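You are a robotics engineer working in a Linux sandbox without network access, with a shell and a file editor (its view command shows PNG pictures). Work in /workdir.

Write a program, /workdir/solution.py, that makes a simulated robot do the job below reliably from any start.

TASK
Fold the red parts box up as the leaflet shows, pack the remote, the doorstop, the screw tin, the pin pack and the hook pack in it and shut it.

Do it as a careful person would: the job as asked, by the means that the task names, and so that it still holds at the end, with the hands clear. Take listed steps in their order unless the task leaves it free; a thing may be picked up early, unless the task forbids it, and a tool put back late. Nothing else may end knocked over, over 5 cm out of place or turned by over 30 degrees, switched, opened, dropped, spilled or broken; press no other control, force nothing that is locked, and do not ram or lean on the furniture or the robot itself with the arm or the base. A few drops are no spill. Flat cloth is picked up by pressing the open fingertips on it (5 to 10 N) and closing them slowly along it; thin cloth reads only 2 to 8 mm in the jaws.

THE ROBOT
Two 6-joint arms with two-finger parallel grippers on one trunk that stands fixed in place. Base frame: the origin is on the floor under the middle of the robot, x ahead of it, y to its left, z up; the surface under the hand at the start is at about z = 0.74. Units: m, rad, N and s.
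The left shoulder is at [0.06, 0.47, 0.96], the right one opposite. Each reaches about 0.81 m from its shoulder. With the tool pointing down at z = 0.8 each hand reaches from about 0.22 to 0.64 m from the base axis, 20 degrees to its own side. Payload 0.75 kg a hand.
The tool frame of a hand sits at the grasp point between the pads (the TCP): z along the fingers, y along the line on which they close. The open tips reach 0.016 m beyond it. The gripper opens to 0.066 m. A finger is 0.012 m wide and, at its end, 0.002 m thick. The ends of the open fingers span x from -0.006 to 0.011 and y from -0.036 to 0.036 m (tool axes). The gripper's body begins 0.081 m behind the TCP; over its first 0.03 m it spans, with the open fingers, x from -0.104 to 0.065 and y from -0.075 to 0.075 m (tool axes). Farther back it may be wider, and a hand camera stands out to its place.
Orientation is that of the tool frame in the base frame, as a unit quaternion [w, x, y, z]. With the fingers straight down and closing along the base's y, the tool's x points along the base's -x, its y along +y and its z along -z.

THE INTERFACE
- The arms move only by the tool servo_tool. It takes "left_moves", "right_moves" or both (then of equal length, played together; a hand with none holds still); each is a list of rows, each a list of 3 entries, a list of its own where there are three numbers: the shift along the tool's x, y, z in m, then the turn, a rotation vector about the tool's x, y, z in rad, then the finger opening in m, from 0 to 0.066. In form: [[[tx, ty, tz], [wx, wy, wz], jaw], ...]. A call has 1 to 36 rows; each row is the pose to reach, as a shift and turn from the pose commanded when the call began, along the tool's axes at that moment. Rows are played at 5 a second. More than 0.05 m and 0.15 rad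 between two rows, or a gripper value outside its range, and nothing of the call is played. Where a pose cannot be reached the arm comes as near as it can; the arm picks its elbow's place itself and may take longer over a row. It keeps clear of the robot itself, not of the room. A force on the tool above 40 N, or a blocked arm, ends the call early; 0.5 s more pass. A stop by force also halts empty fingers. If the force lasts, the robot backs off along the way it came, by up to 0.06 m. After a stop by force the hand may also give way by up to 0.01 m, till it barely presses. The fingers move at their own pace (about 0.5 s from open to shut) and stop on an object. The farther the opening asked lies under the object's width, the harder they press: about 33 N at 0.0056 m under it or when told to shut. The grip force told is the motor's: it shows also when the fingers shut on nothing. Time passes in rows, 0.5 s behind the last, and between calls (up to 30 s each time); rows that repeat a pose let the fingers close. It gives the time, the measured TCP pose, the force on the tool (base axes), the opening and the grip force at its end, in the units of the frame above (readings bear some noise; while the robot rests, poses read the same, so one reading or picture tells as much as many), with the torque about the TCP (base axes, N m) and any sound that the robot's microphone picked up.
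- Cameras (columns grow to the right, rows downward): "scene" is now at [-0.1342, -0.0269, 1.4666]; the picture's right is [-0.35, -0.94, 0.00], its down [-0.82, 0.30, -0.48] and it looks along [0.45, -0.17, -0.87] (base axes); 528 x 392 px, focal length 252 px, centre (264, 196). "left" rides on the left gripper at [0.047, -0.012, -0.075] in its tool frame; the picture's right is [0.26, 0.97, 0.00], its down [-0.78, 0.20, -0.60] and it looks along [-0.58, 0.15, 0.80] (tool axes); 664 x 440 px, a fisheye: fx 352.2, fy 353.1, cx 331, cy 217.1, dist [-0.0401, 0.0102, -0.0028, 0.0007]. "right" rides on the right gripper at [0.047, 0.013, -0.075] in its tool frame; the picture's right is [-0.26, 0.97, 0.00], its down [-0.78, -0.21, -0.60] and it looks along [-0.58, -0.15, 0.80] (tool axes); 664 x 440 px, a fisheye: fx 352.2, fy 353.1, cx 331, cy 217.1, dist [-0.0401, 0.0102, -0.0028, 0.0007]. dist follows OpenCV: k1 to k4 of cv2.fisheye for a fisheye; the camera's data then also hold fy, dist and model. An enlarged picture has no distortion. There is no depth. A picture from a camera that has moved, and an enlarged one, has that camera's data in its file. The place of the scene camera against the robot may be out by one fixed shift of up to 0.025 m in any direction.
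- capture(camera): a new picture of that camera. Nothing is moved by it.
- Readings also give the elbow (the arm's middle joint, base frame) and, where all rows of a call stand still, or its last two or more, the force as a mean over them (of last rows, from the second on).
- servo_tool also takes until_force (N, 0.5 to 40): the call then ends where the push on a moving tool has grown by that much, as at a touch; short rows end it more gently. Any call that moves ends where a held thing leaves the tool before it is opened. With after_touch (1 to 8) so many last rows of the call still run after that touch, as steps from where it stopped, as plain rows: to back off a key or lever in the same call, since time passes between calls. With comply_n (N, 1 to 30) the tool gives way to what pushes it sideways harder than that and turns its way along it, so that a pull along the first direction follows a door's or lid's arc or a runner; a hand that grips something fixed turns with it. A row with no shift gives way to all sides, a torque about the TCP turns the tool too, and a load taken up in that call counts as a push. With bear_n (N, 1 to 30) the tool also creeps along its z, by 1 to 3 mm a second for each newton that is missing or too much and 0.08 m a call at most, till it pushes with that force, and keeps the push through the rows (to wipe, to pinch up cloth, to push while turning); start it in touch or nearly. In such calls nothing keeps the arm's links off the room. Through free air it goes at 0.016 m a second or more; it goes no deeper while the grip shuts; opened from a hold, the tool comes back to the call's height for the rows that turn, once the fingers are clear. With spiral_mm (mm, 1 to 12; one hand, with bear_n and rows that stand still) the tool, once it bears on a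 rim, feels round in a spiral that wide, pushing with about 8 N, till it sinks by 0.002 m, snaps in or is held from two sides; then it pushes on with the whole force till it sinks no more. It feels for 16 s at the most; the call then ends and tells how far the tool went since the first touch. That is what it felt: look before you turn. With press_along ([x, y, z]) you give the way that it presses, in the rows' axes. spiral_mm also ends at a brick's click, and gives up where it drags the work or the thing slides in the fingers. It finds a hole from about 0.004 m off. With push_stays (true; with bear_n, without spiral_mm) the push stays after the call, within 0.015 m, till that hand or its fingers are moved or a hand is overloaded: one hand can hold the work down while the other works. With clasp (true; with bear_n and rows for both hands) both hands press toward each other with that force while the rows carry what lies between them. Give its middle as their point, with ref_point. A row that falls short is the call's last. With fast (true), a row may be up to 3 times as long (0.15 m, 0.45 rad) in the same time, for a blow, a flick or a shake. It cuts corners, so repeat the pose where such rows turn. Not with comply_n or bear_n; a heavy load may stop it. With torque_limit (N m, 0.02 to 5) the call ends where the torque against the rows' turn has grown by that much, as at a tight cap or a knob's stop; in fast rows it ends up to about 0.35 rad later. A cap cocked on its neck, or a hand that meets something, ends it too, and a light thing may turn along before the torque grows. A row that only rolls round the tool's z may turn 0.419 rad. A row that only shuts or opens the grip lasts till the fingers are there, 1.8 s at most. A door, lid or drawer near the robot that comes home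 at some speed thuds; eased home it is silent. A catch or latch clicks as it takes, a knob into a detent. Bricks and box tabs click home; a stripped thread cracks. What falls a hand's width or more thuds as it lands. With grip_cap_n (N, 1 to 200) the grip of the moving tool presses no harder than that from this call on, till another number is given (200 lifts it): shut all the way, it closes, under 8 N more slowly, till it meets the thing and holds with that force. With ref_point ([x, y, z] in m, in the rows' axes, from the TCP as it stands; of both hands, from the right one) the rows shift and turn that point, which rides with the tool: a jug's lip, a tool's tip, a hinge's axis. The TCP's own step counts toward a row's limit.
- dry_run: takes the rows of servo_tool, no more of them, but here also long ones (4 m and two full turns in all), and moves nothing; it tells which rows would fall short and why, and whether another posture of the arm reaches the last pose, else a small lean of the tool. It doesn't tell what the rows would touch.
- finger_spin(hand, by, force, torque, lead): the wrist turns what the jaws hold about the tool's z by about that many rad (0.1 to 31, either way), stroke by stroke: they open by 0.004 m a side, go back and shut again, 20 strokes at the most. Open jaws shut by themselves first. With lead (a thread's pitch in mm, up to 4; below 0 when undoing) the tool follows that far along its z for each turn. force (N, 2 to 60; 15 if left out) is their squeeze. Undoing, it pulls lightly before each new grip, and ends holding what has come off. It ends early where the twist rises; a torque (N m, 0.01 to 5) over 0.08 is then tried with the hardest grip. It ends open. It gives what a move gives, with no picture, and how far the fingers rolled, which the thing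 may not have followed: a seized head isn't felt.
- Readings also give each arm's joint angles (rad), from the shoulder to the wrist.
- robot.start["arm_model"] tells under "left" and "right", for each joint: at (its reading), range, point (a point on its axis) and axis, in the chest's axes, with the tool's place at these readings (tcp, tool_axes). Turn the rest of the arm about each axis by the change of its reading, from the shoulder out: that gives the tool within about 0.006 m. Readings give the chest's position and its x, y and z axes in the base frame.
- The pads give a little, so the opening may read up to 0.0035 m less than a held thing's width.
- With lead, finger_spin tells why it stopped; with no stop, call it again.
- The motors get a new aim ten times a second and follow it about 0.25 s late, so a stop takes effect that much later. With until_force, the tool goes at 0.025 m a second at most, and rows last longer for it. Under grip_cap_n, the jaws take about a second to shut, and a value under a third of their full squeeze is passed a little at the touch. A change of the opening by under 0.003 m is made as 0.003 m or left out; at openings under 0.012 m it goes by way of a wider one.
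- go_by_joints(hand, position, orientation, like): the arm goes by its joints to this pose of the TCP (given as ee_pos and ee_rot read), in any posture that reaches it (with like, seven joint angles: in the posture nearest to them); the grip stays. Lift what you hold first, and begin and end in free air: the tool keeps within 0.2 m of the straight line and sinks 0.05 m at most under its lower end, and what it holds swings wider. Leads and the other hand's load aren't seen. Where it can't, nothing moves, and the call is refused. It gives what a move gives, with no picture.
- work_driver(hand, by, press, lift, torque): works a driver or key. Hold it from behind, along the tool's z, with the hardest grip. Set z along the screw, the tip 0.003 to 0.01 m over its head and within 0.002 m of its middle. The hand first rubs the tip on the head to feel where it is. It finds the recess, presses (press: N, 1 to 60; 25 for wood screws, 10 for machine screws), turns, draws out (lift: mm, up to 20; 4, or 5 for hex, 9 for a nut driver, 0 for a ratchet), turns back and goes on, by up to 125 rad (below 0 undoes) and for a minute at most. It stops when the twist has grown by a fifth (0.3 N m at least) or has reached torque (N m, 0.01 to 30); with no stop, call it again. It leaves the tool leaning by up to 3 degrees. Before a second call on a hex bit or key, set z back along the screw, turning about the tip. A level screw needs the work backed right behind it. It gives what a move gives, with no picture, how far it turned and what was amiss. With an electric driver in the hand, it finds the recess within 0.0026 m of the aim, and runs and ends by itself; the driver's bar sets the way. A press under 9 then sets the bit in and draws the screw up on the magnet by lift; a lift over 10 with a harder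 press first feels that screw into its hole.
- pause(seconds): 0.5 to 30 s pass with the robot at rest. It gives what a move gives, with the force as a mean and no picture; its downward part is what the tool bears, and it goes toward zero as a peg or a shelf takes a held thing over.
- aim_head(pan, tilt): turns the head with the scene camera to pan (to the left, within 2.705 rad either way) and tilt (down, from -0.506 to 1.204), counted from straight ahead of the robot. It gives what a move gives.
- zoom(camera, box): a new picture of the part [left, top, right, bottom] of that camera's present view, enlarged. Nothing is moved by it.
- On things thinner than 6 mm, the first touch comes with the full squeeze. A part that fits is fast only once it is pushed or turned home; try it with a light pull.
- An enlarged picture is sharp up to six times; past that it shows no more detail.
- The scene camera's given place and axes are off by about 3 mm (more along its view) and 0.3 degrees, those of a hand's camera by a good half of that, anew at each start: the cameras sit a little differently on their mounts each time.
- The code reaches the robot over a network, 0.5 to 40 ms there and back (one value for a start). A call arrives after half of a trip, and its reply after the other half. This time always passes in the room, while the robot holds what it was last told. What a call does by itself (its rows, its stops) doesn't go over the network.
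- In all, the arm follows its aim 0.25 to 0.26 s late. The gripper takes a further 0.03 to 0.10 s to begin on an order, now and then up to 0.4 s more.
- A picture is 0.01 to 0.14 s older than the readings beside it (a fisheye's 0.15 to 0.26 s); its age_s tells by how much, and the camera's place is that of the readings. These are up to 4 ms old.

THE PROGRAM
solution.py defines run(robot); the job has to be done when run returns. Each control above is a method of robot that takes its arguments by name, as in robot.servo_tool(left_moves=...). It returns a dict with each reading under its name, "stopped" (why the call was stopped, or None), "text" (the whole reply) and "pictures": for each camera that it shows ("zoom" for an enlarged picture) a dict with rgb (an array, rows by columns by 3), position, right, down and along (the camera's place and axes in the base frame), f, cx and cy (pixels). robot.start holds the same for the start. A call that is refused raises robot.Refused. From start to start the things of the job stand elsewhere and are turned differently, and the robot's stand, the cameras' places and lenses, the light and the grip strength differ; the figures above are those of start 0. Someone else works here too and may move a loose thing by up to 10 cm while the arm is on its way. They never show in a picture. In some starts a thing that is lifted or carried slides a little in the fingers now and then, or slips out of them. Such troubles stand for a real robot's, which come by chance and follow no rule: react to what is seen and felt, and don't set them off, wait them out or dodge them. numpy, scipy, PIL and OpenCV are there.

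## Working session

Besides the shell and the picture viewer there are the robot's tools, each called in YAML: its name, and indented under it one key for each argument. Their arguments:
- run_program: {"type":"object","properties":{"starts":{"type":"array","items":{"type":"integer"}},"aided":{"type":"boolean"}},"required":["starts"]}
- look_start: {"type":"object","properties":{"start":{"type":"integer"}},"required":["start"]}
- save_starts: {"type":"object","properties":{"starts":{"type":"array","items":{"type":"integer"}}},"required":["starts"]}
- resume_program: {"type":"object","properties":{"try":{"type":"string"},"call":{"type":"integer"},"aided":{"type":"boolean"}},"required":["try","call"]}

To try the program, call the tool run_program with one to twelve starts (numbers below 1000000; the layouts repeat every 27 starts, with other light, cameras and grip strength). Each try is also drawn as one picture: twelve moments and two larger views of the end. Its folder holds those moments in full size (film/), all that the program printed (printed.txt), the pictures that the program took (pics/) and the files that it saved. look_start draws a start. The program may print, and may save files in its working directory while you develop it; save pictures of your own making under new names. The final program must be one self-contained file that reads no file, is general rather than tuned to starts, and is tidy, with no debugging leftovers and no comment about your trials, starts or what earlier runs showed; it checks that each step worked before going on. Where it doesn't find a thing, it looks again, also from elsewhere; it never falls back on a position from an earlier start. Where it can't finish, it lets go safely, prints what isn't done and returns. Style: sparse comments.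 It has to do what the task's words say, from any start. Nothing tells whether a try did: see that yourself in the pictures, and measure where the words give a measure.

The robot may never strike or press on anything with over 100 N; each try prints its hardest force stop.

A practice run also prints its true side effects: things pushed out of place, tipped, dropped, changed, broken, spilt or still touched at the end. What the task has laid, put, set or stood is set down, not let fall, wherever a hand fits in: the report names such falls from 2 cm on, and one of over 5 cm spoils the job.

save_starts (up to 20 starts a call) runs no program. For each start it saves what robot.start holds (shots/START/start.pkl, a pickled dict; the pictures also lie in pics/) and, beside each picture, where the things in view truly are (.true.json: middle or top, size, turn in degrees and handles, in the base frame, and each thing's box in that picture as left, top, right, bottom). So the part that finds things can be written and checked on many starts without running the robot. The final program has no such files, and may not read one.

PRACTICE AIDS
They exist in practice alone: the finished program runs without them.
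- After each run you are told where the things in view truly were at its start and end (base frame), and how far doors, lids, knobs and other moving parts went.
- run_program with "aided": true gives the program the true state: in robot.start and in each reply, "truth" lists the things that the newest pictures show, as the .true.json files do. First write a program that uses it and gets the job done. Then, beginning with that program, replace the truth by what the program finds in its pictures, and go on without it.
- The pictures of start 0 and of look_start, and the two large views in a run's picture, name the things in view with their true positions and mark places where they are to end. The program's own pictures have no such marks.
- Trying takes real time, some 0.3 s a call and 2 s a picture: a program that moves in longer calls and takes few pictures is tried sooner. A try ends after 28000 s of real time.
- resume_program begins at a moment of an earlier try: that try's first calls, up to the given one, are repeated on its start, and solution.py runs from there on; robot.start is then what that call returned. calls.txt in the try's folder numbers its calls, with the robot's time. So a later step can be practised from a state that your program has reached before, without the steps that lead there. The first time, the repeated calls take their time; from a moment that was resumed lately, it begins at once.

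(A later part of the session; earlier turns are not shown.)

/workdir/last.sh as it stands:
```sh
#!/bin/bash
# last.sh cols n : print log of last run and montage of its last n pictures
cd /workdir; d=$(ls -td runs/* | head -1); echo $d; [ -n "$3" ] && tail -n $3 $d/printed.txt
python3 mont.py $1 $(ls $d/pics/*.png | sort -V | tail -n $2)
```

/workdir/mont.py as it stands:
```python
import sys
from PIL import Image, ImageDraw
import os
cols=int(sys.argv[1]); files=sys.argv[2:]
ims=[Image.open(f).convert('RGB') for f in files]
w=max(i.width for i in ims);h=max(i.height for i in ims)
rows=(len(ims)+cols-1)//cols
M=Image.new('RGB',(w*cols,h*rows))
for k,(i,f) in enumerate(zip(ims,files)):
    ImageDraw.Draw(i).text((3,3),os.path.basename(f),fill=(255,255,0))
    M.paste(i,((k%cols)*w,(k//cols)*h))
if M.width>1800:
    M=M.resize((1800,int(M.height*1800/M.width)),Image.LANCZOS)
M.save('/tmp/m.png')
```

```bash
cd /workdir && cat src/30_blank.py src/35_survey.py src/50_fold.py
```

```text
# The blank's frame: origin under the middle of its floor, y toward the front wall, z up.
CARD = 0.003
SIDE, FRONT, WALL = 0.1015, 0.0915, 0.0532
EAR_HINGE, EAR_END, RIM, INNER, INNER_END = 0.0882, 0.1485, 0.1446, 0.1515, 0.2027
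WING, WING_END, FLAP, FLAP_END = 0.0963, 0.1421, 0.318, 0.3633
HALF_OUTLINE = [(0.038, INNER_END), (0.039, 0.2057), (0.072, 0.2057), (0.073, INNER_END), (0.096, INNER_END),
                (0.099, 0.147), (0.1025, RIM), (0.105, 0.1483), (0.1425, 0.1483), (0.1527, 0.129), (0.1527, 0.089),
                (0.1547, 0.089), (0.1547, -0.089), (0.1527, -0.089), (0.1527, -0.129), (0.1427, -0.1486),
                (0.105, -0.1486), (0.0975, -RIM), (0.0965, -0.151), (0.1052, -0.1544), (0.1153, -0.1604),
                (0.1253, -0.1713), (0.1341, -0.185), (WING_END, -0.201), (WING_END, -0.2944), (0.0975, -0.312),
                (0.0975, -0.319), (0.0924, -0.319), (0.0804, -FLAP_END)]
OUTLINE = np.array(HALF_OUTLINE + [(-x, y) for x, y in HALF_OUTLINE[::-1]])


def edge_points(corners, step=0.004):
    """Points along a clockwise polygon, with their outward normals."""
    points, normals = [], []
    for a, b in zip(corners, np.roll(corners, -1, 0)):
        length = norm(b - a)
        if length > 0.012:
            d = (b - a) / length
            for t in np.linspace(0.003, length - 0.003, int(length / step)):
                points.append([*(a + d * t), CARD])
                normals.append([-d[1], d[0], 0])
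    return np.array(points), np.array(normals)


EDGE, EDGE_OUT = edge_points(OUTLINE)


def find_edges(view, M, X, out, reach):
    """Where the card's edge shows near the points X, for a camera at M: indices, pixels, normals."""
    uv, n = across_edge(view, M, X, np.cross(out, EZ), out)
    s = np.arange(-reach - 1, reach + 1.1, 0.5)
    red = sample(view.red, uv[:, None] + s[None, :, None] * n[:, None])
    drop = red[:, :-4] - red[:, 4:]
    k, i = drop[:, 1:-1].argmax(1) + 1, np.arange(len(uv))
    a, b, c = drop[i, k - 1], drop[i, k], drop[i, k + 1]
    found = uv + (s[k + 2] + np.clip(0.25 * (a - c) / np.minimum(a - 2 * b + c, -1e-6), -0.5, 0.5))[:, None] * n
    inside = sample(view.red, found - 4 * n)
    good = ((b > 0.3 * inside) & (inside > 30) & view.holds(found, 8) & ((X - M[:3, 3]) @ M[:3, 2] > 0.02)
            & (sample(view.lum, found + 6 * n) > 0.6 * sample(view.lum, found - 4 * n)))
    return i[good], found[good], n[good]


def fit_camera(view, B):
    """The camera's pose in the frame of the flat blank, which is near B, and the fit's information."""
    M = inv(B) @ view.M
    for reach in (40, 28, 18, 10, 6, 4):
        i, found, n = find_edges(view, M, EDGE, EDGE_OUT, reach)
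        if len(i) < 50:
            return None

        def off(x):
            uv = view.project(EDGE[i], M @ pose(x[:3], rotvec(x[3:])))
            return ((uv - found) * n).sum(1), np.r_[x[:3] * 20, x[3:] * 2] * reach
        x, left, information = fit(off, np.zeros(6), max(reach / 6, 0.5))
        M = M @ pose(x[:3], rotvec(x[3:]))
    close = abs(left) < 1
    return (M, information) if close.mean() > 0.7 and close.sum() > 50 else None


def is_red(rgb):
    r, g, b = np.moveaxis(rgb.astype(np.float32), -1, 0)
    return (r > 1.55 * g + 4) & (r > 1.5 * b + 4) & (g - b < 0.2 * (r - b) + 4)


def table_grid(cell, z=TABLE, x=(0.05, 0.9), y=(-0.85, 0.6)):
    xs, ys = np.meshgrid(np.arange(*x, cell), np.arange(*y, cell), indexing='ij')
    return np.stack([xs, ys, np.full(xs.shape, z)], -1)


def search_blank(view):
    """Best match of the flat blank's outline with the red on the table, and the share of it that is red."""
    cell, half = 0.005, 80
    grid = table_grid(cell)
    rgb, seen = view.warp(grid)
    red = is_red(rgb) & seen
    hidden = ~seen | (rgb.max(-1) < 0.5 * np.median(rgb[red][:, 0]) if red.any() else False)
    score = np.where(red, 1, np.where(hidden, 0, -1)).astype(np.float32)
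    best = (-1,)
    for yaw in np.radians(np.arange(0, 360, 2)):
        shape = np.zeros((2 * half + 1,) * 2, np.uint8)
        corners = OUTLINE @ rotvec([0, 0, yaw])[:2, :2].T / cell + half
        cv2.fillPoly(shape, [np.round(corners[:, ::-1] * 8).astype(np.int32)], 1, shift=3)
        match = cv2.filter2D(score, -1, shape.astype(np.float32), borderType=cv2.BORDER_CONSTANT) / shape.sum()
        i, j = np.unravel_index(match.argmax(), match.shape)
        best = max(best, (match[i, j], *grid[i, j, :2], wrap(yaw)))
    return flat_pose(*best[1:]), best[0]


def twist_between(A, B):
    D = inv(A) @ B
    return np.r_[D[:3, 3], logrot(D[:3, :3])]


def calibrate(rig, sightings, B):
    """Fit the arms' errors and the blank's pose to the camera poses seen from the flat blank."""
    n = len(ERROR_SPREAD)
    floor = np.diag([0.0005] * 3 + [0.002] * 3) ** 2
    notes = [(rig.arms.index(v.arm), v, v.arm.levers(v.q), M, np.linalg.cholesky(inv(inv(H + np.eye(6)) + floor)).T)
             for v, M, H in sightings]

    def off(x):
        blank = flat_pose(*x[-3:])
        parts = [W @ twist_between(blank @ M, v.arm.true_pose(v.q, x[k * n:k * n + n], levers) @ v.arm.camera(v))
                 for k, v, levers, M, W in notes]
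        return np.concatenate(parts), x[:2 * n] / np.tile(ERROR_SPREAD, 2)
    x = np.r_[rig.left.error, rig.right.error, B[:2, 3], yaw_of(B)]
    x, left, _ = fit(off, fit(off, x, 30, 2)[0], 3, 2)
    for k, arm in enumerate(rig.arms):
        arm.error = x[k * n:k * n + n]
        arm.goal = arm.true_pose(arm.q_goal)
    return flat_pose(*x[-3:]), left.reshape(-1, 6)


PARKED = {'left': (0.22, 0.42, 1.08), 'right': (0.3, -0.62, 1.08)}


def leaning(arm, p, tilt, spin=0, side=0):
    """The hand at p, tilted away from its shoulder; without spin its camera looks the same way."""
    out = unit((p - arm.points[0]) * [1, 1, 0])
    across = np.cross(EZ, out)
    return turn(out, side) @ turn(across, -tilt) @ turn(EZ, spin) @ axes(-EZ, across)


def park(rig, arm):
    M = pose(PARKED[arm.name], DOWN)
    if norm(arm.goal - M) > 0.01:
        rig.travel(arm, M, arm.posture([M])[0])


def viewpoints(arm, B):
    """Varied poses from which a hand's camera sees the flat blank."""
    if arm.name == 'right':
        places = [(-.08, -.08, .24, 0, -40, 0), (-.02, -.16, .18, -15, 50, 0), (0, 0, .17, 0, 135, 0),
                  (0, -.03, .18, -15, 70, -20), (-.03, -.25, .16, -20, 10, 15), (-.06, 0, .16, 10, -35, 25),
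                  (0, .02, .16, 15, -115, 15), (0, -.1, .15, 25, -85, -10), (-.05, -.1, .18, -15, -40, -20)]
    else:
        places = [(-.05, .2, .17, 0, 0, 0), (-.07, .09, .14, 40, 90, 0), (.05, .16, .15, 35, -90, 0),
                  (-.02, .1, .17, 30, 150, 0), (.08, .38, .2, 15, -35, 0), (-.1, .33, .17, -10, 25, 0),
                  (0, .25, .19, 10, 0, 25), (0, .22, .18, 10, -45, -20)]
    for x, y, height, tilt, spin, side in places:
        p = apply(B, [x, y, height])
        p[0] = np.clip(p[0], 0.28, 0.46)
        out = (p - arm.points[0]) * [1, 1, 0]
        p -= unit(out) * max(norm(out) - 0.55 - 0.2 * sind(tilt), 0)
        yield pose(p, leaning(arm, p, tilt, spin, side))


def survey(rig):
    """Find the flat blank and, by looking at it, calibrate both arms and the scene camera."""
    for arm in rig.arms:
        park(rig, arm)
    B, _ = search_blank(rig.aim_head(np.array([0.42, -0.12, TABLE])))
    whole, sightings = rig.zoom(apply(B, EDGE), 10), []
    for arm in rig.arms[::-1]:
        for M in viewpoints(arm, B):
            q, ease = arm.posture([M])
            if ease < 0:
                print('skip', arm.name, ease)  # dbg
                continue
            rig.travel(arm, M, q)
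            arm.note_lag()
            rig.move(arm, [arm.goal])
            view = rig.hand_view(arm)
            found = fit_camera(view, B)
            if found:
                sightings.append((view, *found))
        B, left = calibrate(rig, sightings, B)
        print('B', B[:2, 3], np.degrees(yaw_of(B)), len(sightings), np.round(left.std(0), 1), np.round(arm.error * 1000))  # dbg
        park(rig, arm)
    rig.scene_shift = B @ fit_camera(whole, B)[0] @ inv(whole.given)
    return Box(B)


WIDE = OPEN + GAP
HOVER = 0.12
PRESS, FIRM = 21, 26
# Angle to which a crease is folded, and where it then comes to rest.
FOLDED, RESTS = [12, 30, 60, 75, 135, 150, 180], [0, 10, 25, 35, 76, 87, 110]
LENGTH = {'near': WALL, 'far': WALL, 'inner': INNER_END - INNER, 'near wing': WING_END - WING, 'far wing': WING_END - WING,
          'flap': FLAP_END - FLAP}


class Section:
    """A panel's cross-section in its crease's frame, as its fold's angle changes."""

    def __init__(self, box, name):
        rim = [(RIM - FRONT, 0), (INNER - RIM, box.angle['top']), (0.003, box.angle['top'] + box.angle['inner'])]
        self.links = rim if name == 'front' else [(LENGTH[name], 0)]

    def least_lean(self, angle, inset):
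        """The lean at which the inner finger clears the inner wall, which rides on the front wall."""
        if len(self.links) == 1:
            return 0
        a = angle + self.links[-1][1]
        y, z = self(angle)[1] + (INNER_END - INNER) * np.array([cosd(a), sind(a)])
        return np.degrees(np.arctan2(0.006 - y - inset, z)) - 5

    def __call__(self, angle):
        """Its outer face, and the corner that a finger's pad takes hold of."""
        p, outer = np.zeros(2), []
        for length, more in self.links:
            a = angle + more
            way, off = np.array([cosd(a), sind(a)]), CARD / 2 * np.array([sind(a), -cosd(a)])
            outer += [p + off + way * t for t in np.linspace(0, length, int(length / 0.0005))]
            p = p + way * length
        return np.array(outer), outer[-1] if len(self.links) > 1 else p - off


def tip_height(lean):
    return CARD / 2 + 0.002 * max(sind(lean), 0)


def in_hand(points, inset, lean):
    """Across and up the fingers, from the tip that stands on the parent panel."""
    p = points - [-inset, tip_height(lean)]
    return p @ [cosd(lean), sind(lean)], p @ [-sind(lean), cosd(lean)]


def gap_for(section, angle, inset, lean):
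    outer, end = section(angle)
    across, up = in_hand(np.r_[outer, [end]], inset, lean)
    return np.max((across - up * PAD_SLOPE)[up > min(0, up.max() - 1e-4)])


def rolling_way(section, rest, inset, tilt, most=36):
    """(angle, lean, gap) while the panel's edge sticks to the outer finger and the hand rolls."""
    angles = np.arange(rest, 110, 0.5)
    ends = np.array([section(a)[1] for a in angles])
    bite = in_hand(ends[0], inset, tilt)[1]
    way = [(angles[abs(in_hand(ends, inset, lean)[1] - bite).argmin()], lean) for lean in np.linspace(tilt, most, 14)]
    return [(angle, lean, gap_for(section, angle, inset, lean)) for angle, lean in way]


def sliding_way(section, rest, inset, target, most=40):
    """(angle, lean, gap) while the closing outer finger pushes the panel over."""
    radius, lean, way = min(0.8 * inset, 0.03), 0, []
    for angle in np.linspace(rest, target, int(abs(target - rest) / 5) + 2):
        if way and angle > 55:
            lean = min(np.degrees(np.arctan2(radius * sind(angle), inset + radius * cosd(angle))), lean + 4.5, most)
        lean = max(lean, section.least_lean(angle, inset)) if way else 0
        across, up = in_hand(section(angle)[1], inset, lean)
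        if way and across + up * PAD_SLOPE < 0.002:
            break
        way.append((angle, lean, gap_for(section, angle, inset, lean)))
    return way


def stand(C, inset, lean, gap, rise, flip, side=0):
    """The hand with one fingertip at inset inside the crease C."""
    R = turn(EX, lean) @ turn(EY, side) @ axes(-EZ, flip * EY)
    return C @ pose([0, -inset, tip_height(lean) + rise] - R @ [0.003, -flip * gap / 2, TIP], R)


def tips_at(p, R):
    return pose(p - R @ [0.003, 0, TIP], R)


def lifted(M, height):
    return pose([0, 0, height]) @ M


def pushing(M, point, force):
    return np.r_[force, np.cross(point - M[:3, 3], force)]


def easiest(arm, *groups):
    """Of (choice, way of poses) pairs, the choice that the arm follows best, with its first joints.
    A later group counts only where the earlier ones are hard to follow."""
    best = (-np.inf,)
    for options in groups:
        best = max([best] + [(*arm.posture(way)[::-1], choice) for choice, way in options], key=lambda o: o[0])
        if best[0] > 0.1:
            break
    if best[0] < 0:
        raise Stopped('a place is out of reach')
    return best[2], best[1]


def withdraw(rig, arm, jaw=OPEN):
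    """Open where the hand stands and leave along the fingers."""
    here = arm.goal
    rig.move(arm, [(here, jaw)] * 3, grip_cap_n=200)
    out = here @ pose([0, 0, -0.06])
    rig.move(arm, [out, lifted(out, max(TABLE + HOVER + TIP - out[2, 3], 0))], step=0.02)


def arrive(rig, arm, box, M, q):
    """Travel to M and make sure that the box is still where it was."""
    rig.travel(arm, M, q)
    before, angle = box.B, box.angle
    locate(rig, box)
    if abs(apply(box.B, EDGE[::40]) - apply(before, EDGE[::40])).max() > 0.005:
        raise Stopped('the box has moved')
    box.B, box.angle = before, angle


def pry(rig, box, name, target, hold=0, tilt=-2.5, along=0, hand_over=None):
    """One fingertip stands inside the crease while the other finger takes the panel's edge up and over."""
    arm, section, rest, press = rig.right, Section(box, name), box.angle[name], PRESS
    reach, height = section(rest)[0].max(0)
    slack, clear = (0.001, 0.055) if name == 'front' else (0.0055, 0.008)
    inset = min(WIDE - slack - reach, 0.05)
    C, tilt = box.crease(name) @ pose([along, 0, 0]), tilt if rest < 4 else -1
    (flip, swerve), q = easiest(arm, *[[((flip, swerve), [stand(C, inset, 0, WIDE, HOVER, flip)] + [
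        stand(C, inset, lean, 0.05, 0, flip, swerve * max(lean, 0)) for lean in (-5, 15, 23, 31, 40)])
        for flip in (1, -1) for swerve in {amount, -amount}] for amount in (0, 0.35, 0.5)])
    print('flip', flip, swerve)  # dbg
    more_press = 0

    def pressing(lean, gap, under=0., force=None):
        side = swerve * max(lean, 0)
        M = stand(C, inset, lean, min(gap, WIDE), 0.004 * abs(sind(side)), flip, side)
        force = (force or press) + more_press
        return M, gap - GAP - under, pushing(M, apply(C, [0, -inset, 0]), -force * EZ - 2 * C[:3, 1])

    def roll(way, under, force=None, **options):
        rig.move(arm, [pressing(lean, gap, under, force) for _, lean, gap in way], step=0.008, **options)

    outside = inset - (0.0055 - slack) * 1.5
    arrive(rig, arm, box, stand(C, outside, 0, WIDE, HOVER, flip), q)
    rig.move(arm, [(stand(C, outside, tilt, WIDE, rise, flip), OPEN) for rise in (height + clear, 0.008)], step=0.02,
             grip_cap_n=200)
    rig.settle(arm)
    try:
        rig.move(arm, [stand(C, inset, tilt, WIDE, 0.004, flip), pressing(tilt, WIDE, 0, 18)], step=0.004)
        S(rig, arm, C, 'touch', flip)  # dbg
        more_press = np.clip(25 - arm.force[2], -8, 0)
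        for _ in range(6):
            if rest > (33 if name == "front" else 45):
                break
            gap, press = gap_for(section, rest, inset, tilt), PRESS
            rig.move(arm, [pressing(tilt, gap, gap - gap_for(section, 55, inset, tilt))] * 5, grip_cap_n=12 if rest < 10 else 9)
            S(rig, arm, C, f'pinch {tilt:.1f} {rest:.0f} {gap - GAP:.4f}', flip)  # dbg
            if arm.width + GAP < gap_for(section, 42, inset, tilt) and rest > 15:
                rest = 50
                break
            press += np.clip(FIRM - arm.force[2], 0, 14) * (rest < 10)
            if rest < 4:
                more = np.clip(arm.width + GAP - gap, 0.001 - inset, 0.006)
                C, inset = C @ pose([0, more, 0]), inset + more
            way = rolling_way(section, rest, inset, tilt)
            roll(way[:1] * 2 + way, 0.008)
            S(rig, arm, C, 'want %.0f/%.0f/%.4f' % (*way[-1][:2], way[-1][2] - GAP), flip)  # dbg
            slipped = arm.squeeze < 2
            roll([(0, lean, gap + 0.005) for _, lean, gap in way[:1:-3]] + [(0, -1, WIDE)], 0, 15, twist=0.12)
            if slipped and rest < 12:
                raise Stopped('the edge slipped')
            rest, tilt = min(np.interp(way[-1][0], FOLDED, RESTS), 30), -1
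        else:
            raise Stopped('the edge sticks')
        way = sliding_way(section, rest, inset, target)
        roll(way + way[-1:], 0.001, PRESS, grip_cap_n=12)
        if hold:
            rig.pause(hold)
        S(rig, arm, C, 'want %.0f/%.0f/%.4f' % (*way[-1][:2], way[-1][2] - GAP), flip)  # dbg
        if hand_over:
            hand_over()
            rig.move(arm, [(stand(C, inset, way[-1][1], WIDE, 0.002, flip), OPEN)] * 2
                     + [stand(C, 0.061, 0, WIDE, rise, flip) for rise in (0.004, 0.072)], grip_cap_n=200)
            return flip
        back = [(0, lean, gap + 0.005) for angle, lean, gap in way[::-2] if angle > way[-1][0] / 2]
        roll(way[-1:] + back + [(0, 5, back[-1][2] + 0.005)], 0, 9, twist=0.12, grip_cap_n=200)
        rig.move(arm, [stand(C, inset, 0, arm.jaw + GAP, rise, flip) for rise in (0.004, HOVER)], step=0.025)
    except Stopped as why:
        print('   pry stopped:', why)  # dbg
        withdraw(rig, arm)
        if hand_over:
            raise
    S(rig, arm, C, 'left', flip)  # dbg


def wall_grip(box, name, along, flip, bite=0.025):
    """The hand on a standing wall, from above."""
    C, angle = box.crease(name), box.angle[name]
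    up = C[:3, :3] @ [0, cosd(angle), sind(angle)]
    return tips_at(apply(C, [along, -0.0034 * (name == 'front'), 0]) + up * (WALL - bite), axes(-up, flip * C[:3, 1]))


def slide_way(box, M, B):
    """The hand at M takes the box to B, turning it as far from the other things as the way allows."""
    half = between(box.B, B, 1, 9, 2)[0]
    half[1, 3] = min(box.B[1, 3], B[1, 3])
    return [M, half @ inv(box.B) @ M, B @ inv(box.B) @ M]


def shift_box(rig, box, B):
    """Slide the box to B by a standing wall, or else by pressing on its floor."""
    arm, walls = rig.right, [name for name in ('near', 'far') if box.angle[name] > 45] + ['front'] * ('front' in box.fixed)
    grips = [wall_grip(box, name, 0, flip) for name in walls for flip in (1, -1)]
    if not walls:
        B = pose(B[:3, 3], box.B[:3, :3])
        grips = [tips_at(apply(box.B, [0, -0.06, CARD]), turn(EZ, spin) @ DOWN) for spin in (0, 90, 180, 270)]
    way, q = easiest(arm, [(way, [way[0] @ pose([0, 0, -0.09])] + way) for way in (slide_way(box, M, B) for M in grips)])
    arrive(rig, arm, box, lifted(way[0] @ pose([0, 0, -0.05]), 0.05), q)
    rig.move(arm, [(way[0] @ pose([0, 0, -0.04]), 0.04), way[0]], grip_cap_n=200)
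    if walls:
        rig.move(arm, [(way[0], 0)] * 5, grip_cap_n=18)
        rig.move(arm, [lifted(M, 0.002) for M in way] + way[-1:], step=0.008, twist=0.04)
        rig.settle(arm, 0.004, 1)
    else:
        pull = 3 * unit(B[:3, 3] - box.B[:3, 3])
        rig.move(arm, [(M, 0.04, pushing(M, M[:3, 3], pull * (k > 0) - 8 * EZ)) for k, M in enumerate(way)], step=0.008)
    withdraw(rig, arm, 0.03 if walls else 0.04)
    box.B = B


def hold_down(rig, box, x):
    """Press the left fingertips on the flat inner wall."""
    arm, p = rig.left, apply(box.B, [x, 0.185, CARD])
    for tilt in (15, 25, 33, 40):
        ways = [[tips_at(p + EZ * rise, leaning(arm, p, tilt, spin)) for rise in (0.1, -0.02, 0)] for spin in (90, -90)]
        (q, ease), way = max(((arm.posture(way), way) for way in ways), key=lambda o: o[0][1] > 0.03)
        if ease > 0.03:
            break
    arrive(rig, arm, box, way[0], q)
    rig.move(arm, [(lifted(way[2], 0.01), 0.003), (way[2], 0.003, pushing(way[2], p, -13 * EZ))], grip_cap_n=200)


def lift_off(rig, arm, height=0.1):
    rig.move(arm, [arm.goal, lifted(arm.goal, height)], step=0.025)


def ear_grip(box, name, angle, flip, bite=0.015, radius=0.035):
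    """The hand on an ear from above, holding its wall about upright."""
    wall, held = PANELS[name][0], Box(box.B)
    held.angle[wall] = np.interp(angle, [0, 60], [90, 85])
    C, up = held.crease(name), held.frames()[wall][:3, :3] @ PANELS[wall][2]
    way, normal = C[:3, :3] @ [0, cosd(angle), sind(angle)], C[:3, :3] @ [0, -sind(angle), cosd(angle)]
    return tips_at(C[:3, 3] + up * (0.0247 - bite) + way * radius, axes(-up, flip * normal))


def fold_ear(rig, box, name, target):
    """Take a standing ear from above and turn it about its crease."""
    arm, rest = rig.right, box.angle[name]
    angles = np.linspace(rest, target, int((target - rest) / 6) + 2)
    ways = [[ear_grip(box, name, a, flip) for a in angles] for flip in (1, -1)]
    way, q = easiest(arm, [(way, [lifted(way[0], HOVER)] + way[::5] + way[-1:]) for way in ways])
    rig.travel(arm, lifted(way[0], 0.08), q)
    rig.move(arm, [(way[0] @ pose([0, 0, -0.03]), 0.05), way[0]], grip_cap_n=200)
    rig.move(arm, [(way[0], 0)] * 5, grip_cap_n=20)
    print('   grip', arm.width, arm.force, tstr(rig.reply), 'D405', inv(box.B)[:3, :3] @ -way[0][:3, 0])  # dbg
    back = [M for M, a in zip(way, angles) if a > np.interp(target, FOLDED, RESTS)][::-1]
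    rig.move(arm, way + way[-1:] * 20 + back, twist=0.12)
    withdraw(rig, arm, 0.025)
```

```bash
cd /workdir && cat src/60_front.py src/44_items.py src/65_pack.py
```

```text
ROLLED = {'front': 90, 'top': 80, 'inner': 100, 'near front ear': 90, 'far front ear': 90}


def straddle(C, y, z, gap, flip, lean=0, side=0):
    """The hand across the crease C, its inner fingertip at (y, z) in the crease's frame."""
    return stand(C, -y, lean, gap, z - tip_height(lean), flip, side)


def rolled(angle):
    """Where the inner fingertip is and how far the jaws are open when the inner wall points this way."""
    top = np.interp(angle, [233, 257, 270], [0, 45, 65])
    hinge = np.array([0, RIM - FRONT]) + (INNER - RIM) * np.array([-sind(top), cosd(top)])
    tip = hinge + 0.042 * np.array([cosd(angle), sind(angle)]) + CARD / 2 * np.array([sind(angle), -cosd(angle)])
    across, up = [CARD / 2, RIM - FRONT + (INNER - RIM) * (top < 20)] - tip
    return *tip, max(across - up * PAD_SLOPE, 0.008)


def roll_front(rig, box):
    """The left hand keeps the raised front wall up while the right one regrips, rolls the inner wall in and pinches."""
    left, right = rig.arms
    C = box.crease('front')
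    near, far = C @ pose([-0.075, 0, 0]), C @ pose([0.05, 0, 0])
    ways = [[straddle(near, -0.022, z, 0.042, flip, -42, -15) for z in (0.15, 0.075, 0.044)] for flip in (1, -1)]
    (above, over, down), q = easiest(left, [(way, way) for way in ways])
    away = pose(C[:3, :3] @ [-0.03, 0.08, 0.02]) @ above
    rig.travel(left, away, q)

    def hand_over():
        rig.move(left, [(pose(C[:3, :3] @ [0, 0.03, 0.03]) @ over, 0.04), over], grip_cap_n=200)
        rig.settle(left)
        rig.move(left, [down], step=0.005)
    flip = pry(rig, box, 'front', 87, along=0.05, hand_over=hand_over)
    y, z, gap = rolled(212)
    rig.move(right, [straddle(far, y - 0.002, height, WIDE, flip) for height in (0.072, 0.052)], step=0.01)
    rig.move(right, [(straddle(far, y - 0.002, 0.048, gap + 0.004, flip), gap + GAP),
                     (straddle(far, y, z, gap, flip), gap - GAP)], step=0.004)
    rig.move(left, [(left.goal, 0.05), left.goal @ pose([0, 0, -0.08]), away, pose([0, 0.1, 0.03]) @ away], step=0.02)
    way = [(straddle(far, y, z, gap, flip), gap - GAP) for y, z, gap in map(rolled, range(220, 271, 10))]
    rig.move(right, [row for row in way for _ in range(3)] + [(way[-1][0], 0)] * 4, step=0.004)


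def press_home(rig, box, B):
    """The right hand takes the box to B by the pinched wall; the left one presses on its rim till both tabs click."""
    left, right = rig.arms
    way = slide_way(box, right.where(), B)
    rig.move(right, [lifted(M, 0.002) for M in way] + way[-1:], step=0.008, twist=0.04)
    M = right.where()
    box.B, box.angle = B, {**box.angle, **ROLLED}
    rig.move(right, [(M, 0, pushing(M, M[:3, 3], -12 * EZ))] * 4, grip_cap_n=8)
    box.fixed |= set(ROLLED)
    locate(rig, box)
    box.fixed -= set(ROLLED)
    C, before = box.crease('front'), rig.clicks
    for inward in (0.006, 0.004, 0.008):
        p = apply(C, [-0.08, -inward, 0.058])
        ways = [[tips_at(p + step, C[:3, :3] @ turn(EX, -tilt) @ turn(EY, -15) @ axes(-EZ, -EX))
                 for step in ([0, 0.1, 0.08], 0.025 * EZ, -0.04 * EZ, 0 * EZ)] for tilt in range(2, 13, 2)]
        away, above, _, down = way = next((way for way in ways if left.posture(way)[1] > 0.05), ways[-1])
        rig.travel(left, away, left.posture(way)[0])
        rig.move(left, [(above, 0.003)] + [lifted(down, 0.006)] * 3, grip_cap_n=200)
        rig.settle(left)
        try:
            for force in (15, 22, 28, 34, 40, 46):
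                rig.move(left, [(down, 0.003, pushing(down, p, -force * EZ))] * 5)
                show(rig, left, f'{force}', C);print(tstr(rig.reply))  # dbg
                if rig.clicks >= before + 2:
                    break
        except Stopped:
            pass
        rig.move(left, [above, away], step=0.025)
        if rig.clicks >= before + 2:
            break
    park(rig, left)
    withdraw(rig, right, 0.03)
    return rig.clicks - before


# Length, width and height; a thing's frame lies under its middle, with x along its length.
SIZES = {'remote': (0.14, 0.04, 0.019), 'doorstop': (0.09, 0.036, 0.022), 'screw tin': (0.05, 0.05, 0.021),
         'pin pack': (0.06, 0.04, 0.02), 'hook pack': (0.066, 0.042, 0.021)}
HUES = {'doorstop': (13, 35), 'pin pack': (37, 68), 'hook pack': (85, 170)}
ROUNDING = {'remote': 0.003, 'hook pack': 0.002}
CLEAR_ENOUGH = {'remote': 0.75, 'doorstop': 0.62, 'screw tin': 0.8, 'pin pack': 0.5, 'hook pack': 0.58}
SHELF = np.array([[x, y, TABLE] for x in (0.22, 0.78) for y in (-0.18, 0.42)])


def ring(radius, z, n=24):
    a = np.linspace(0, 2 * np.pi, n, endpoint=False)
    return np.c_[radius * np.cos(a), radius * np.sin(a), np.full(n, z)]


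def corners_of(name):
    """The corners of what shows in a thing's own colour."""
    length, width, height = SIZES[name]
    if name == 'screw tin':
        return ring(width / 2 - 0.0005, height)
    profile = [(-0.5, 0), (-0.5, 1), (0.5, 1), (0.5, 0)]
    if name == 'doorstop':
        profile[1:2] = [(-0.5, 0.1), (0.3, 1)]
    V = np.array([[x * length, y * width, z * height] for x, z in profile for y in (-0.5, 0.5)])
    inward = np.sign([0, 0, height / 2] - V) * ROUNDING.get(name, 0)
    return np.concatenate([V + inward * (1 - keep) for keep in np.eye(3)])


def balanced(view):
    """The picture with the table as plain white, and its hue and saturation."""
    rgb = cv2.GaussianBlur(view.rgb.astype(np.float32), (0, 0), 0.7) + 3
    grey = (np.ptp(rgb, axis=2) < 0.33 * rgb.max(2))
    grey &= rgb.sum(2) >= 0.7 * np.percentile(rgb.sum(2)[grey], 85)
    rgb /= np.median(rgb[grey], axis=0)
    return rgb, *np.moveaxis(cv2.cvtColor(rgb, cv2.COLOR_RGB2HSV), 2, 0)[:2]


def likeness(view, name):
    """A picture that rises by one or more where the thing's colour begins."""
    rgb, hue, saturation = balanced(view)
    if name in HUES:
        return np.clip((saturation - 0.1) / 0.12, 0, 1) * (hue > HUES[name][0]) * (hue < HUES[name][1])
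    if name == 'remote':
        return np.clip(-np.log(rgb.max(2)) / 0.4, 0, None) * np.clip((0.55 - saturation) / 0.15, 0, 1)
    return np.clip(np.log(rgb.min(2)) / 0.1 + 1, -4, None)


def silhouette(name, M, eye, n=48):
    """Points round a thing as the eye sees it, and the level ways out from them. The red card tints the packs' sides."""
    V = apply(M, corners_of(name))
    V = V[V[:, 2] > TABLE + 0.012] if 'pack' in name and M[2, 3] > TABLE + CARD / 2 else V
    flat = (V - eye)[:, :2] / (eye[2] - V[:, 2:])
    hull = cv2.convexHull(flat.astype(np.float32), returnPoints=False)[:, 0]
    a, b = hull, np.roll(hull, -1)
    side = flat[b] - flat[a]
    ends = np.cumsum(norm(side, axis=1))
    s = (np.arange(n) + 0.5) * ends[-1] / n
    k = np.searchsorted(ends, s)
    length = norm(side[k], axis=1, keepdims=True)
    return V[b[k]] + (V[a[k]] - V[b[k]]) * (ends[k] - s)[:, None] / length, np.cross(np.c_[side[k] / length, s * 0], EZ)


def match_thing(view, image, name, places, yaws, depths):
    """For each place: how well the thing's outline shows there, and at which yaw."""
    scores, middle = [], places.mean(0)
    for yaw in yaws:
        X, out = silhouette(name, pose(middle, rotvec([0, 0, yaw])), view.M[:3, 3])
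        X = X + (places - middle)[:, None]
        steps = [sample(image, view.project(X - d * out)) - sample(image, view.project(X + d * out)) for d in depths]
        scores.append(np.clip(steps, -0.3, 1).mean((0, 2)))
    return np.max(scores, 0), np.asarray(yaws)[np.argmax(scores, 0)]


def yaw_steps(name):
    return np.radians(np.arange(0, {'screw tin': 1, 'doorstop': 360}.get(name, 180), 10))


def square(middle, span, step):
    return middle + np.mgrid[-span:span + 1e-6:step, -span:span + 1e-6:step, :1].reshape(3, -1).T


def fit_thing(view, name, M, span, yaws):
    """The thing's pose within span of M, and the share of its outline that shows."""
    image, p = likeness(view, name), M[:3, 3]
    for span, step, depths, twist in ((span, 0.003, [0.004], 5), (0.004, 0.001, [0.001, 0.002, 0.003], 1.5),
                                      (0.001, 0.0005, [0.001, 0.002, 0.003], 0)):
        places = square(p, span, step)
        scores, found = match_thing(view, image, name, places, yaws, depths)
        p, yaw = places[scores.argmax()], found[scores.argmax()]
        yaws = yaw + np.radians(twist / 2) * np.arange(-2, 3)[:1 if name == 'screw tin' else 5]
    return pose(p, rotvec([0, 0, yaw])), match_thing(view, image, name, p[None], [yaw], [0.003])[0][0]


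def thing_guesses(view, name, region):
    """The likeliest poses of a thing within a level rectangle."""
    image = likeness(view, name)
    places = table_grid(0.004, region[0, 2], *np.c_[region.min(0), region.max(0)][:2]).reshape(-1, 3)
    around = [view.project(places + step + EZ * SIZES[name][2] * 0.8) for step in ring(0.015, 0, 8)]
    places = places[(sample(image, np.array(around)) > 0.7).mean(0) > 0.2]
    if not len(places):
        return
    scores, yaws = match_thing(view, image, name, places, yaw_steps(name), [0.004])
    for _ in range(3):
        k = scores.argmax()
        if scores[k] > 0.35:
            yield pose(places[k], rotvec([0, 0, yaws[k]]))
        scores[norm(places - places[k], axis=1) < 0.04] = 0


def on_card(box, p):
    return panel_at(apply(inv(box.B), p)[:2]) != 255


def find_thing(rig, box, name, views, last=None):
    """The pose of a thing, if a close look confirms it where it was last or where one of the views suggests."""
    def guesses():
        yield from [last] if last is not None else []
        for view, region in views:
            yield from sorted(thing_guesses(view, name, region), key=lambda M: -fit_thing(view, name, M, 0.003, [yaw_of(M)])[1])

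    best = (CLEAR_ENOUGH[name], None)
    for guess in guesses():
        guess = pose([*guess[:2, 3], TABLE + CARD * on_card(box, guess[:3, 3])], guess[:3, :3])
        view = rig.zoom(apply(guess, corners_of(name)), 8)
        M, score = fit_thing(view, name, guess, 0.009, yaw_steps(name))
        best = max(best, (score, M), key=lambda o: o[0])
        if score > 0.87:
            break
    print('   found', name, round(best[0], 2), None if best[1] is None else (np.round(best[1][:3, 3], 3), round(np.degrees(yaw_of(best[1])))))  # dbg
    return best[1]


SLOTS = {'remote': (0.056, -0.004), 'doorstop': (0, 0.022), 'screw tin': (0, -0.053), 'pin pack': (-0.055, 0.034),
         'hook pack': (-0.055, -0.04)}
CELL, MAP_CORNER = 0.004, np.array([0.1, -0.7])
MAP = table_grid(CELL, x=(MAP_CORNER[0], 0.9), y=(MAP_CORNER[1], 0.6))
PINCH = np.array([0.004, 0, TIP - 0.004])


def cells(X):
    i = np.clip(np.round((X[..., :2] - MAP_CORNER) / CELL).astype(int), 0, np.array(MAP.shape[:2]) - 1)
    return i[..., 0], i[..., 1]


def disc(radius):
    n = int(round(radius / CELL))
    return (np.hypot(*np.mgrid[-n:n + 1, -n:n + 1]) < n + 0.3).astype(np.uint8)


def solid(name, z=1):
    """Points that fill a thing's footprint, at its top or bottom."""
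    length, width, height = SIZES[name]
    X = np.mgrid[-length / 2:length / 2:36j, -width / 2:width / 2:16j, :1].reshape(3, -1).T + EZ * height * z
    return X[norm(X[:, :2], axis=1) < width / 2 + 0.001] if name == 'screw tin' else X


def heights_of(X):
    heights = np.zeros(MAP.shape[:2], np.float32)
    np.maximum.at(heights, cells(X), X[:, 2] - TABLE)
    return heights


def strangers(view, box, things):
    """How high everything else on the table may stand, from what hides the table in the picture."""
    rgb, _, saturation = balanced(view)
    light, frames = rgb.max(2), box.frames()
    other = ((saturation > 0.13) | (light < 0.55) | (abs(light / cv2.GaussianBlur(light, (0, 0), 2.5) - 1) > 0.05)).astype(np.uint8)
    ours = [apply(M, np.r_[solid(name), solid(name, 0)]) for name, M in things.items()]
    ours += [apply(frames[name], np.insert(PANELS[name][3], 2, 0, axis=1)) for name in NAMES]
    for X in ours:
        uv = view.project(np.concatenate([X + step for step in ring(0.012, 0, 8)]))
        cv2.fillConvexPoly(other, cv2.convexHull(uv.astype(np.int32)), 0)
    other = cv2.morphologyEx(other, cv2.MORPH_CLOSE, cv2.getStructuringElement(cv2.MORPH_ELLIPSE, (17, 17)))
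    levels = []
    for z in np.arange(0, 0.2, 0.01):
        uv = (view.project(MAP + EZ * z) - 0.5).astype(np.float32)
        levels.append(cv2.remap(other, uv[..., 0], uv[..., 1], cv2.INTER_NEAREST))
    tall = 0.01 * np.cumprod([cv2.erode(level, disc(0.016)) for level in levels], axis=0).sum(0).astype(np.float32)
    low = cv2.morphologyEx(levels[0] & levels[1], cv2.MORPH_OPEN, disc(0.008))
    return np.maximum(cv2.dilate(tall, disc(0.02)), 0.03 * low)


def hand_points(jaw):
    fingers = [[0.004 + x * (0.005 + 0.33 * min(back, 0.05)), side * (jaw / 2 + 0.001 + y * (0.002 + 0.3 * back)), TIP - back]
               for back in np.arange(0, 0.1, 0.006) for x in (-1, 0, 1) for y in (0, 1) for side in (-1, 1)]
    parts = [np.mgrid[-0.04:0.04:7j, -0.08:0.08:13j, -0.11:-0.08:2j], np.mgrid[-0.11:0.07:15j, -0.03:0.03:5j, -0.12:-0.075:3j],
             np.mgrid[-0.05:0.05:5j, -0.05:0.05:5j, -0.24:-0.12:5j]]
    return np.concatenate([fingers] + [part.reshape(3, -1).T for part in parts])


class Clutter:
    """Heights on the table of what must not be touched, and of the things that may be nudged."""

    def __init__(self, others, box, things, but):
        frames = box.frames()
        card = np.concatenate([apply(frames[name], RIM_AT[RIM_PANEL == k]) for k, name in enumerate(NAMES)])
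        self.firm = np.maximum(others, cv2.morphologyEx(heights_of(card[card[:, 2] > TABLE + 0.01]), cv2.MORPH_CLOSE, disc(CELL)))
        rest = [apply(M, solid(name)) for name, M in things.items() if name != but]
        self.loose = heights_of(np.concatenate(rest + [np.zeros((0, 3))]))

    def hits(self, X):
        i, z = cells(X), X[..., 2] - TABLE
        return 4 * (self.firm[i] > np.maximum(z, 0)).sum() + (self.loose[i] > np.maximum(z, 0)).sum() + 4 * (z < -0.002).sum()


def within_reach(arm, M):
    """A quick test by the wrist's distance from the shoulder."""
    upper, fore, hand = (norm(b - a) for a, b in zip(arm.points[[1, 2, 4]], [*arm.points[[2, 4]], arm.home[:3, 3]]))
    return norm(M[:3, 3] - hand * M[:3, 2] - arm.points[1]) < upper + fore


def grasps(arm, name, T, clutter, tilts, slopes=(0,), skews=(0,)):
    """(cost, pose, opening) of the ways to take the thing at T, cheapest first."""
    width, found = SIZES[name][1], []
    middle = apply(T, [0.012 * (name == 'doorstop'), 0, 0])
    spins, skews = (range(0, 360, 15), (0,)) if name == 'screw tin' else ((0, 180), skews)
    for spin, tilt, slope, twist in itertools.product(spins, tilts, slopes, skews):
        R = T[:3, :3] @ turn(EZ, spin + twist) @ turn(EX, slope) @ turn(EY, -tilt) @ DOWN
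        height = 0.008 + 0.002 * abs(sind(tilt)) + width / 2 * abs(sind(slope)) - 0.002 * (slope != 0)
        M = pose(middle + EZ * height - R @ PINCH, R)
        if within_reach(arm, M):
            least = width / cosd(twist) + 0.01 * abs(sind(twist)) + SIZES[name][2] * abs(sind(slope))
            cost, jaw = min((0.3 * clutter.hits(apply(M, hand_points(jaw))) + 0.01 / max(jaw - least, 0.001), jaw)
                            for jaw in np.minimum(least + np.array([0.024, 0.016, 0.01]), OPEN))
            found.append((cost + (tilt / 30) ** 2 + (slope / 9) ** 2 + (twist / 15) ** 2, M, jaw))
    return sorted(found, key=lambda grasp: grasp[0])


def hover_over(M):
    return lifted(M @ pose([0, 0, -0.03]), 0.025)


def carry_way(name, T, G, goal, clutter):
    """The hand's lowest clear way from the grasp G on the thing at T to where the thing lies at goal."""
    end = goal @ inv(T) @ G
    X = np.r_[hand_points(SIZES[name][1]), apply(inv(G) @ T, solid(name, 0)[::7] * 1.2)]
    X = apply(G, X)
    for height in np.arange(0.015, 0.16, 0.01):
        line = between(lifted(G, height), lifted(end, height), 0.015, 0.15)
        if not any(clutter.hits(apply(M @ inv(G), X) - EZ * 0.012) for M in line):
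            break
    return [G, lifted(G, height), lifted(end, height), end]


def feasible(arm, way):
    q, ease = arm.posture([lifted(hover_over(way[0]), 0.09), hover_over(way[0])] + way + [lifted(way[-1], 0.09)])
    return q if ease > 0.03 else None


def into_box(arm, box, name, T, clutter):
    """A plan for one hand to carry the thing to its place in the box."""
    slot, width = box.B @ pose([*SLOTS[name], CARD]), SIZES[name][1]
    for cost, G, jaw in grasps(arm, name, T, clutter, (0, 10, 18, -10))[:16]:
        for spin in sorted((90, -90), key=lambda spin: -G[:3, 1] @ slot[:3, :3] @ turn(EZ, spin) @ EY):
            twist = yaw_of(G @ pose(R=DOWN)) - yaw_of(T) if name == 'screw tin' else 0
            goal = slot @ pose(R=turn(EZ, spin - np.degrees(twist)))
            end = apply(goal @ inv(T) @ G, hand_points(width))
            if cost < 4 and not (clutter.firm[cells(end)] > np.maximum(end[:, 2] - TABLE, 0.01) + 0.006).any():
                way = carry_way(name, T, G, goal, clutter)
                q = feasible(arm, way)
                if q is not None:
                    return arm, q, jaw, way, goal


def to_relay(arm, other, name, T, clutter, limit):
    """A plan for one hand to set the thing down where the other one reaches it."""
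    options = [g for g in grasps(arm, name, T, clutter, (0, 10, 18, 26, 32, 38, -10), (0, 8, 15, -8, -15), (0, 12, 24, -12, -24))
               if g[0] < limit]
    spots = sorted(square(np.array([0.35, 0.01, TABLE]), 0.1, 0.02), key=lambda p: norm(p[:2] - [0.33, 0]))
    room = np.r_[solid(name, 0)[::5] * [1, 1.9, 1], solid(name, 0)[::5] * [1 + 0.03 / SIZES[name][0], 1, 1]]
    for cost, G, jaw in [g for g in options if feasible(arm, [g[1]]) is not None][:4]:
        swing = np.arctan2(*(spots[0] - arm.points[0])[1::-1]) - np.arctan2(*(T[:3, 3] - arm.points[0])[1::-1])
        for p, more in itertools.product(spots, (0, 25, -25, 50, -50, 90, -90)):
            goal = pose(p, turn(EZ, np.degrees(swing) + more) @ T[:3, :3])
            end = goal @ inv(T) @ G
            if (p[0] > 0.29 and norm((p - other.points[0])[:2]) < 0.575 and within_reach(arm, end)
                    and not clutter.hits(np.r_[apply(goal, room), apply(end, hand_points(jaw))])):
                way = carry_way(name, T, G, goal, clutter)
                q = feasible(arm, way)
                if q is not None:
                    print('   relay cost', round(cost, 1), 'jaw', jaw)  # dbg
                    return arm, q, jaw, way, goal


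def fetch(rig, name, T, plan, trust):
    """Take the thing at T and set it down as planned. False if it is not there or is lost on the way."""
    arm, q, jaw, (G, up, over, end), _ = plan
    hover = hover_over(G)
    rig.travel(arm, lifted(hover, 0.09), q)
    rig.move(arm, [(hover, OPEN), hover, hover], grip_cap_n=200)
    seen, score = fit_thing(rig.hand_view(arm), name, T, 0.015, yaw_of(T) + np.radians([-6, -3, 0, 3, 6]))
    print('   hand sees', name, round(score, 2), np.round((seen - T)[:3, 3] * 1000, 1), np.degrees(wrap(yaw_of(seen) - yaw_of(T))).round(1), 'z', np.round(G[:3, 2], 2))  # dbg
    if score < 0.55 and not trust:
        rig.move(arm, [lifted(hover, 0.09)], step=0.025)
        return False
    if score > 0.55:
        G, up = (pose(seen[:3, 3] - T[:3, 3]) @ M for M in (G, up))
    try:
        rig.move(arm, [(lifted(G, 0.025), jaw)] * 2)
        rig.settle(arm, 0.0015, 2)
        rig.move(arm, [G, G], step=0.008)
        rig.settle(arm, 0.002, 1)
        show(rig, arm, 'down')  # dbg
        rig.move(arm, [(G, 0)] * 8, grip_cap_n=9)
        show(rig, arm, 'grip')  # dbg
        held = arm.width
        if not 0.012 < held < jaw - 0.003:
            raise Stopped('nothing is held')
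        rig.move(arm, [up], step=0.008, carrying=True)
        rig.move(arm, [over, lifted(end, 0.028)], carrying=True)
        rig.settle(arm, 0.0015, 2)
        rig.move(arm, [lifted(end, -0.001)] * 3, step=0.007, carrying=True)
        show(rig, arm, 'set');truth_of(rig, name)  # dbg
        rig.move(arm, [(arm.goal, min(held + 0.009, OPEN))] * 5, grip_cap_n=200)
        done = True
    except Stopped:
        rig.move(arm, [(arm.goal, min(max(arm.width, SIZES[name][1]) + 0.008, OPEN))] * 4, grip_cap_n=200)
        done = False
    rig.move(arm, [lifted(arm.goal, 0.03)], step=0.01)
    rig.move(arm, [lifted(arm.goal, 0.06)], step=0.025)
    return done


def is_packed(box, name, M):
    X = apply(inv(box.B) @ M, solid(name))
    return abs(X[:, 0]).max() < 0.092 and -0.092 < X[:, 1].min() and X[:, 1].max() < 0.076


def pack(rig, box):
    things, missed = {}, {}
    for _ in range(24):
        for arm in rig.arms:
            park(rig, arm)
        locate(rig, box)
        shelf, inside = rig.zoom(SHELF), apply(box.B, [[x, y, CARD] for x in (-0.16, 0.16) for y in (-0.2, 0.12)])
        views = [(rig.zoom(inside), inside), (shelf, SHELF)]
        things = {name: find_thing(rig, box, name, views, things.get(name)) for name in SIZES}
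        things = {name: M for name, M in things.items() if M is not None}
        others = strangers(shelf, box, things)
        todo = [name for name, M in things.items() if not is_packed(box, name, M)]
        if not todo:
            return [name for name in SIZES if name not in things]
        for limit, name in itertools.product((5, 12), todo):
            T, clutter = things[name], Clutter(others, box, things, name)
            plan = (into_box(rig.right, box, name, T, clutter) or to_relay(rig.left, rig.right, name, T, clutter, limit)
                    or to_relay(rig.right, rig.right, name, T, clutter, limit))
            if plan:
                break
        else:
            raise Failed('no way to take ' + ', '.join(todo))
        print('PLAN', name, plan[0].name)  # dbg
        if fetch(rig, name, T, plan, name in missed and norm(missed[name] - T[:3, 3]) < 0.004):
            things[name] = plan[-1]
        else:
            missed[name] = T[:3, 3]
```

```bash
cd /workdir && ./last.sh 4 16 40; ls runs | tail -5
```

```text
runs/065_start4
[ 0.0031  0.5736 -0.8192]
behind tip [  0.1  71.8 114.5] L [ 0.1 -1.2  0.5] R [ 1.1 -3.7 -1.1] 0.0386 [-8.3 11.7  0.8] [0.396, -0.175, 0.741] 0/0 back=90 flap=63 lid=66
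CHECKPOINT behind call 799
[68.  73.8  1.3] tip [ -1.9  70.8 107.4] L [-1.9 -0.8 -2.8] R [ 1.9 -2.7 -0.9] 0.0347 [  8.6 -10.   -3.5] [0.396, -0.174, 0.741] 0/0 back=90 flap=74 lid=68
[68.  85.2  2.5] tip [ -2.4  68.5 104.5] L [-2.4 -1.4 -2.3] R [ 1.8 -1.8 -0.8] 0.0322 [ 13.5 -15.3  -1.7] [0.396, -0.173, 0.741] 0/0 back=90 flap=85 lid=68
[68.  96.6  3.8] tip [ -5.   63.4 103.3] L [-4.9 -3.1 -1.6] R [ 1.8 -0.8 -0.6] 0.0274 [ 13.4 -12.3  -3.7] [0.395, -0.172, 0.741] 0/0 back=90 flap=105 lid=68
[ 68. 108.   5.] tip [ -4.9  57.7 104.8] L [-4.8 -4.3  0.6] R [ 2.3  0.2 -0.4] 0.0305 [0.9 3.8 2.6] [0.395, -0.171, 0.741] 0/0 back=90 flap=119 lid=69
[ 73. 108.   5.] tip [-6.7 59.4 91.4] L [-6.7 -5.3  1.7] R [ 0.7  3.1 -0.3] 0.0291 [-4.3 10.   3.7] [0.395, -0.168, 0.741] 0/0 back=90 flap=124 lid=71
[ 76. 108.   5.] tip [-6.5 60.  83.4] L [-6.5 -5.8  2.5] R [ 0.6  3.1 -0.3] 0.0294 [-0.9  5.4  5.4] [0.395, -0.168, 0.741] 0/0 back=90 flap=126 lid=74
[ 79. 108.   5.] tip [-6.5 59.8 76.3] L [-6.5 -6.6  4.2] R [ 0.5  3.2 -0.3] 0.0294 [1.9 3.2 5.9] [0.395, -0.168, 0.741] 0/0 back=90 flap=128 lid=77
eased tip [-6.7 66.1 73.6] L [-6.6 -5.6  1.8] R [ 0.6  1.4 -0.4] 0.0294 [-11.5  12.5   3.7] [0.394, -0.167, 0.741] 0/0 back=90 flap=120 lid=79
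on lid tip [-3.4 71.9 70.1] L [-3.3 -2.5 -0.8] R [ 0.6  1.4 -0.3] 0.0386 [ 11.9 -14.9  -4.2] [0.395, -0.168, 0.741] 0/0 back=90 flap=96 lid=81
on lid tip [-3.2 74.9 73. ] L [-3.3 -7.   7.5] R [ 0.6  1.4 -0.3] 0.0526 [-9.5  9.6  4.8] [0.395, -0.159, 0.741] 0/0 back=90 flap=96 lid=81
84 1 tip [-3.  74.2 72.7] L [-3.1 -8.7 15.1] R [ 0.7  1.4 -0.3] 0.0521 [ 4.5 -7.8 14.2] [0.395, -0.159, 0.741] 0/0 back=86 flap=93 lid=80
right off tip [-3.  74.2 72.8] L [-3.2 -8.7 15.1] R [-0.2 -0.9 -0.5] 0.0521 [ 1.4 -3.  15.1] [0.395, -0.159, 0.741] 0/0 back=86 flap=93 lid=80
off tip [ -2.   82.7 129.3] L [-2.  -1.3 -2.7] R [ 0.2 -1.4  0. ] 0.0535 [ 1.1 -1.9 -6.3] [0.395, -0.156, 0.741] 0/0 back=86 flap=92 lid=80
       [0.395, -0.156, 0.741] 0/0 
   locate 0.74 [ 0.39  -0.158] -0.4 back=87 lid=80 near=88 nbe=89 far=89 fbe=91 | T [0.395, -0.156, 0.741] 0/0 
061_start4
062_start4
063_start4
064_start4
065_start4
```

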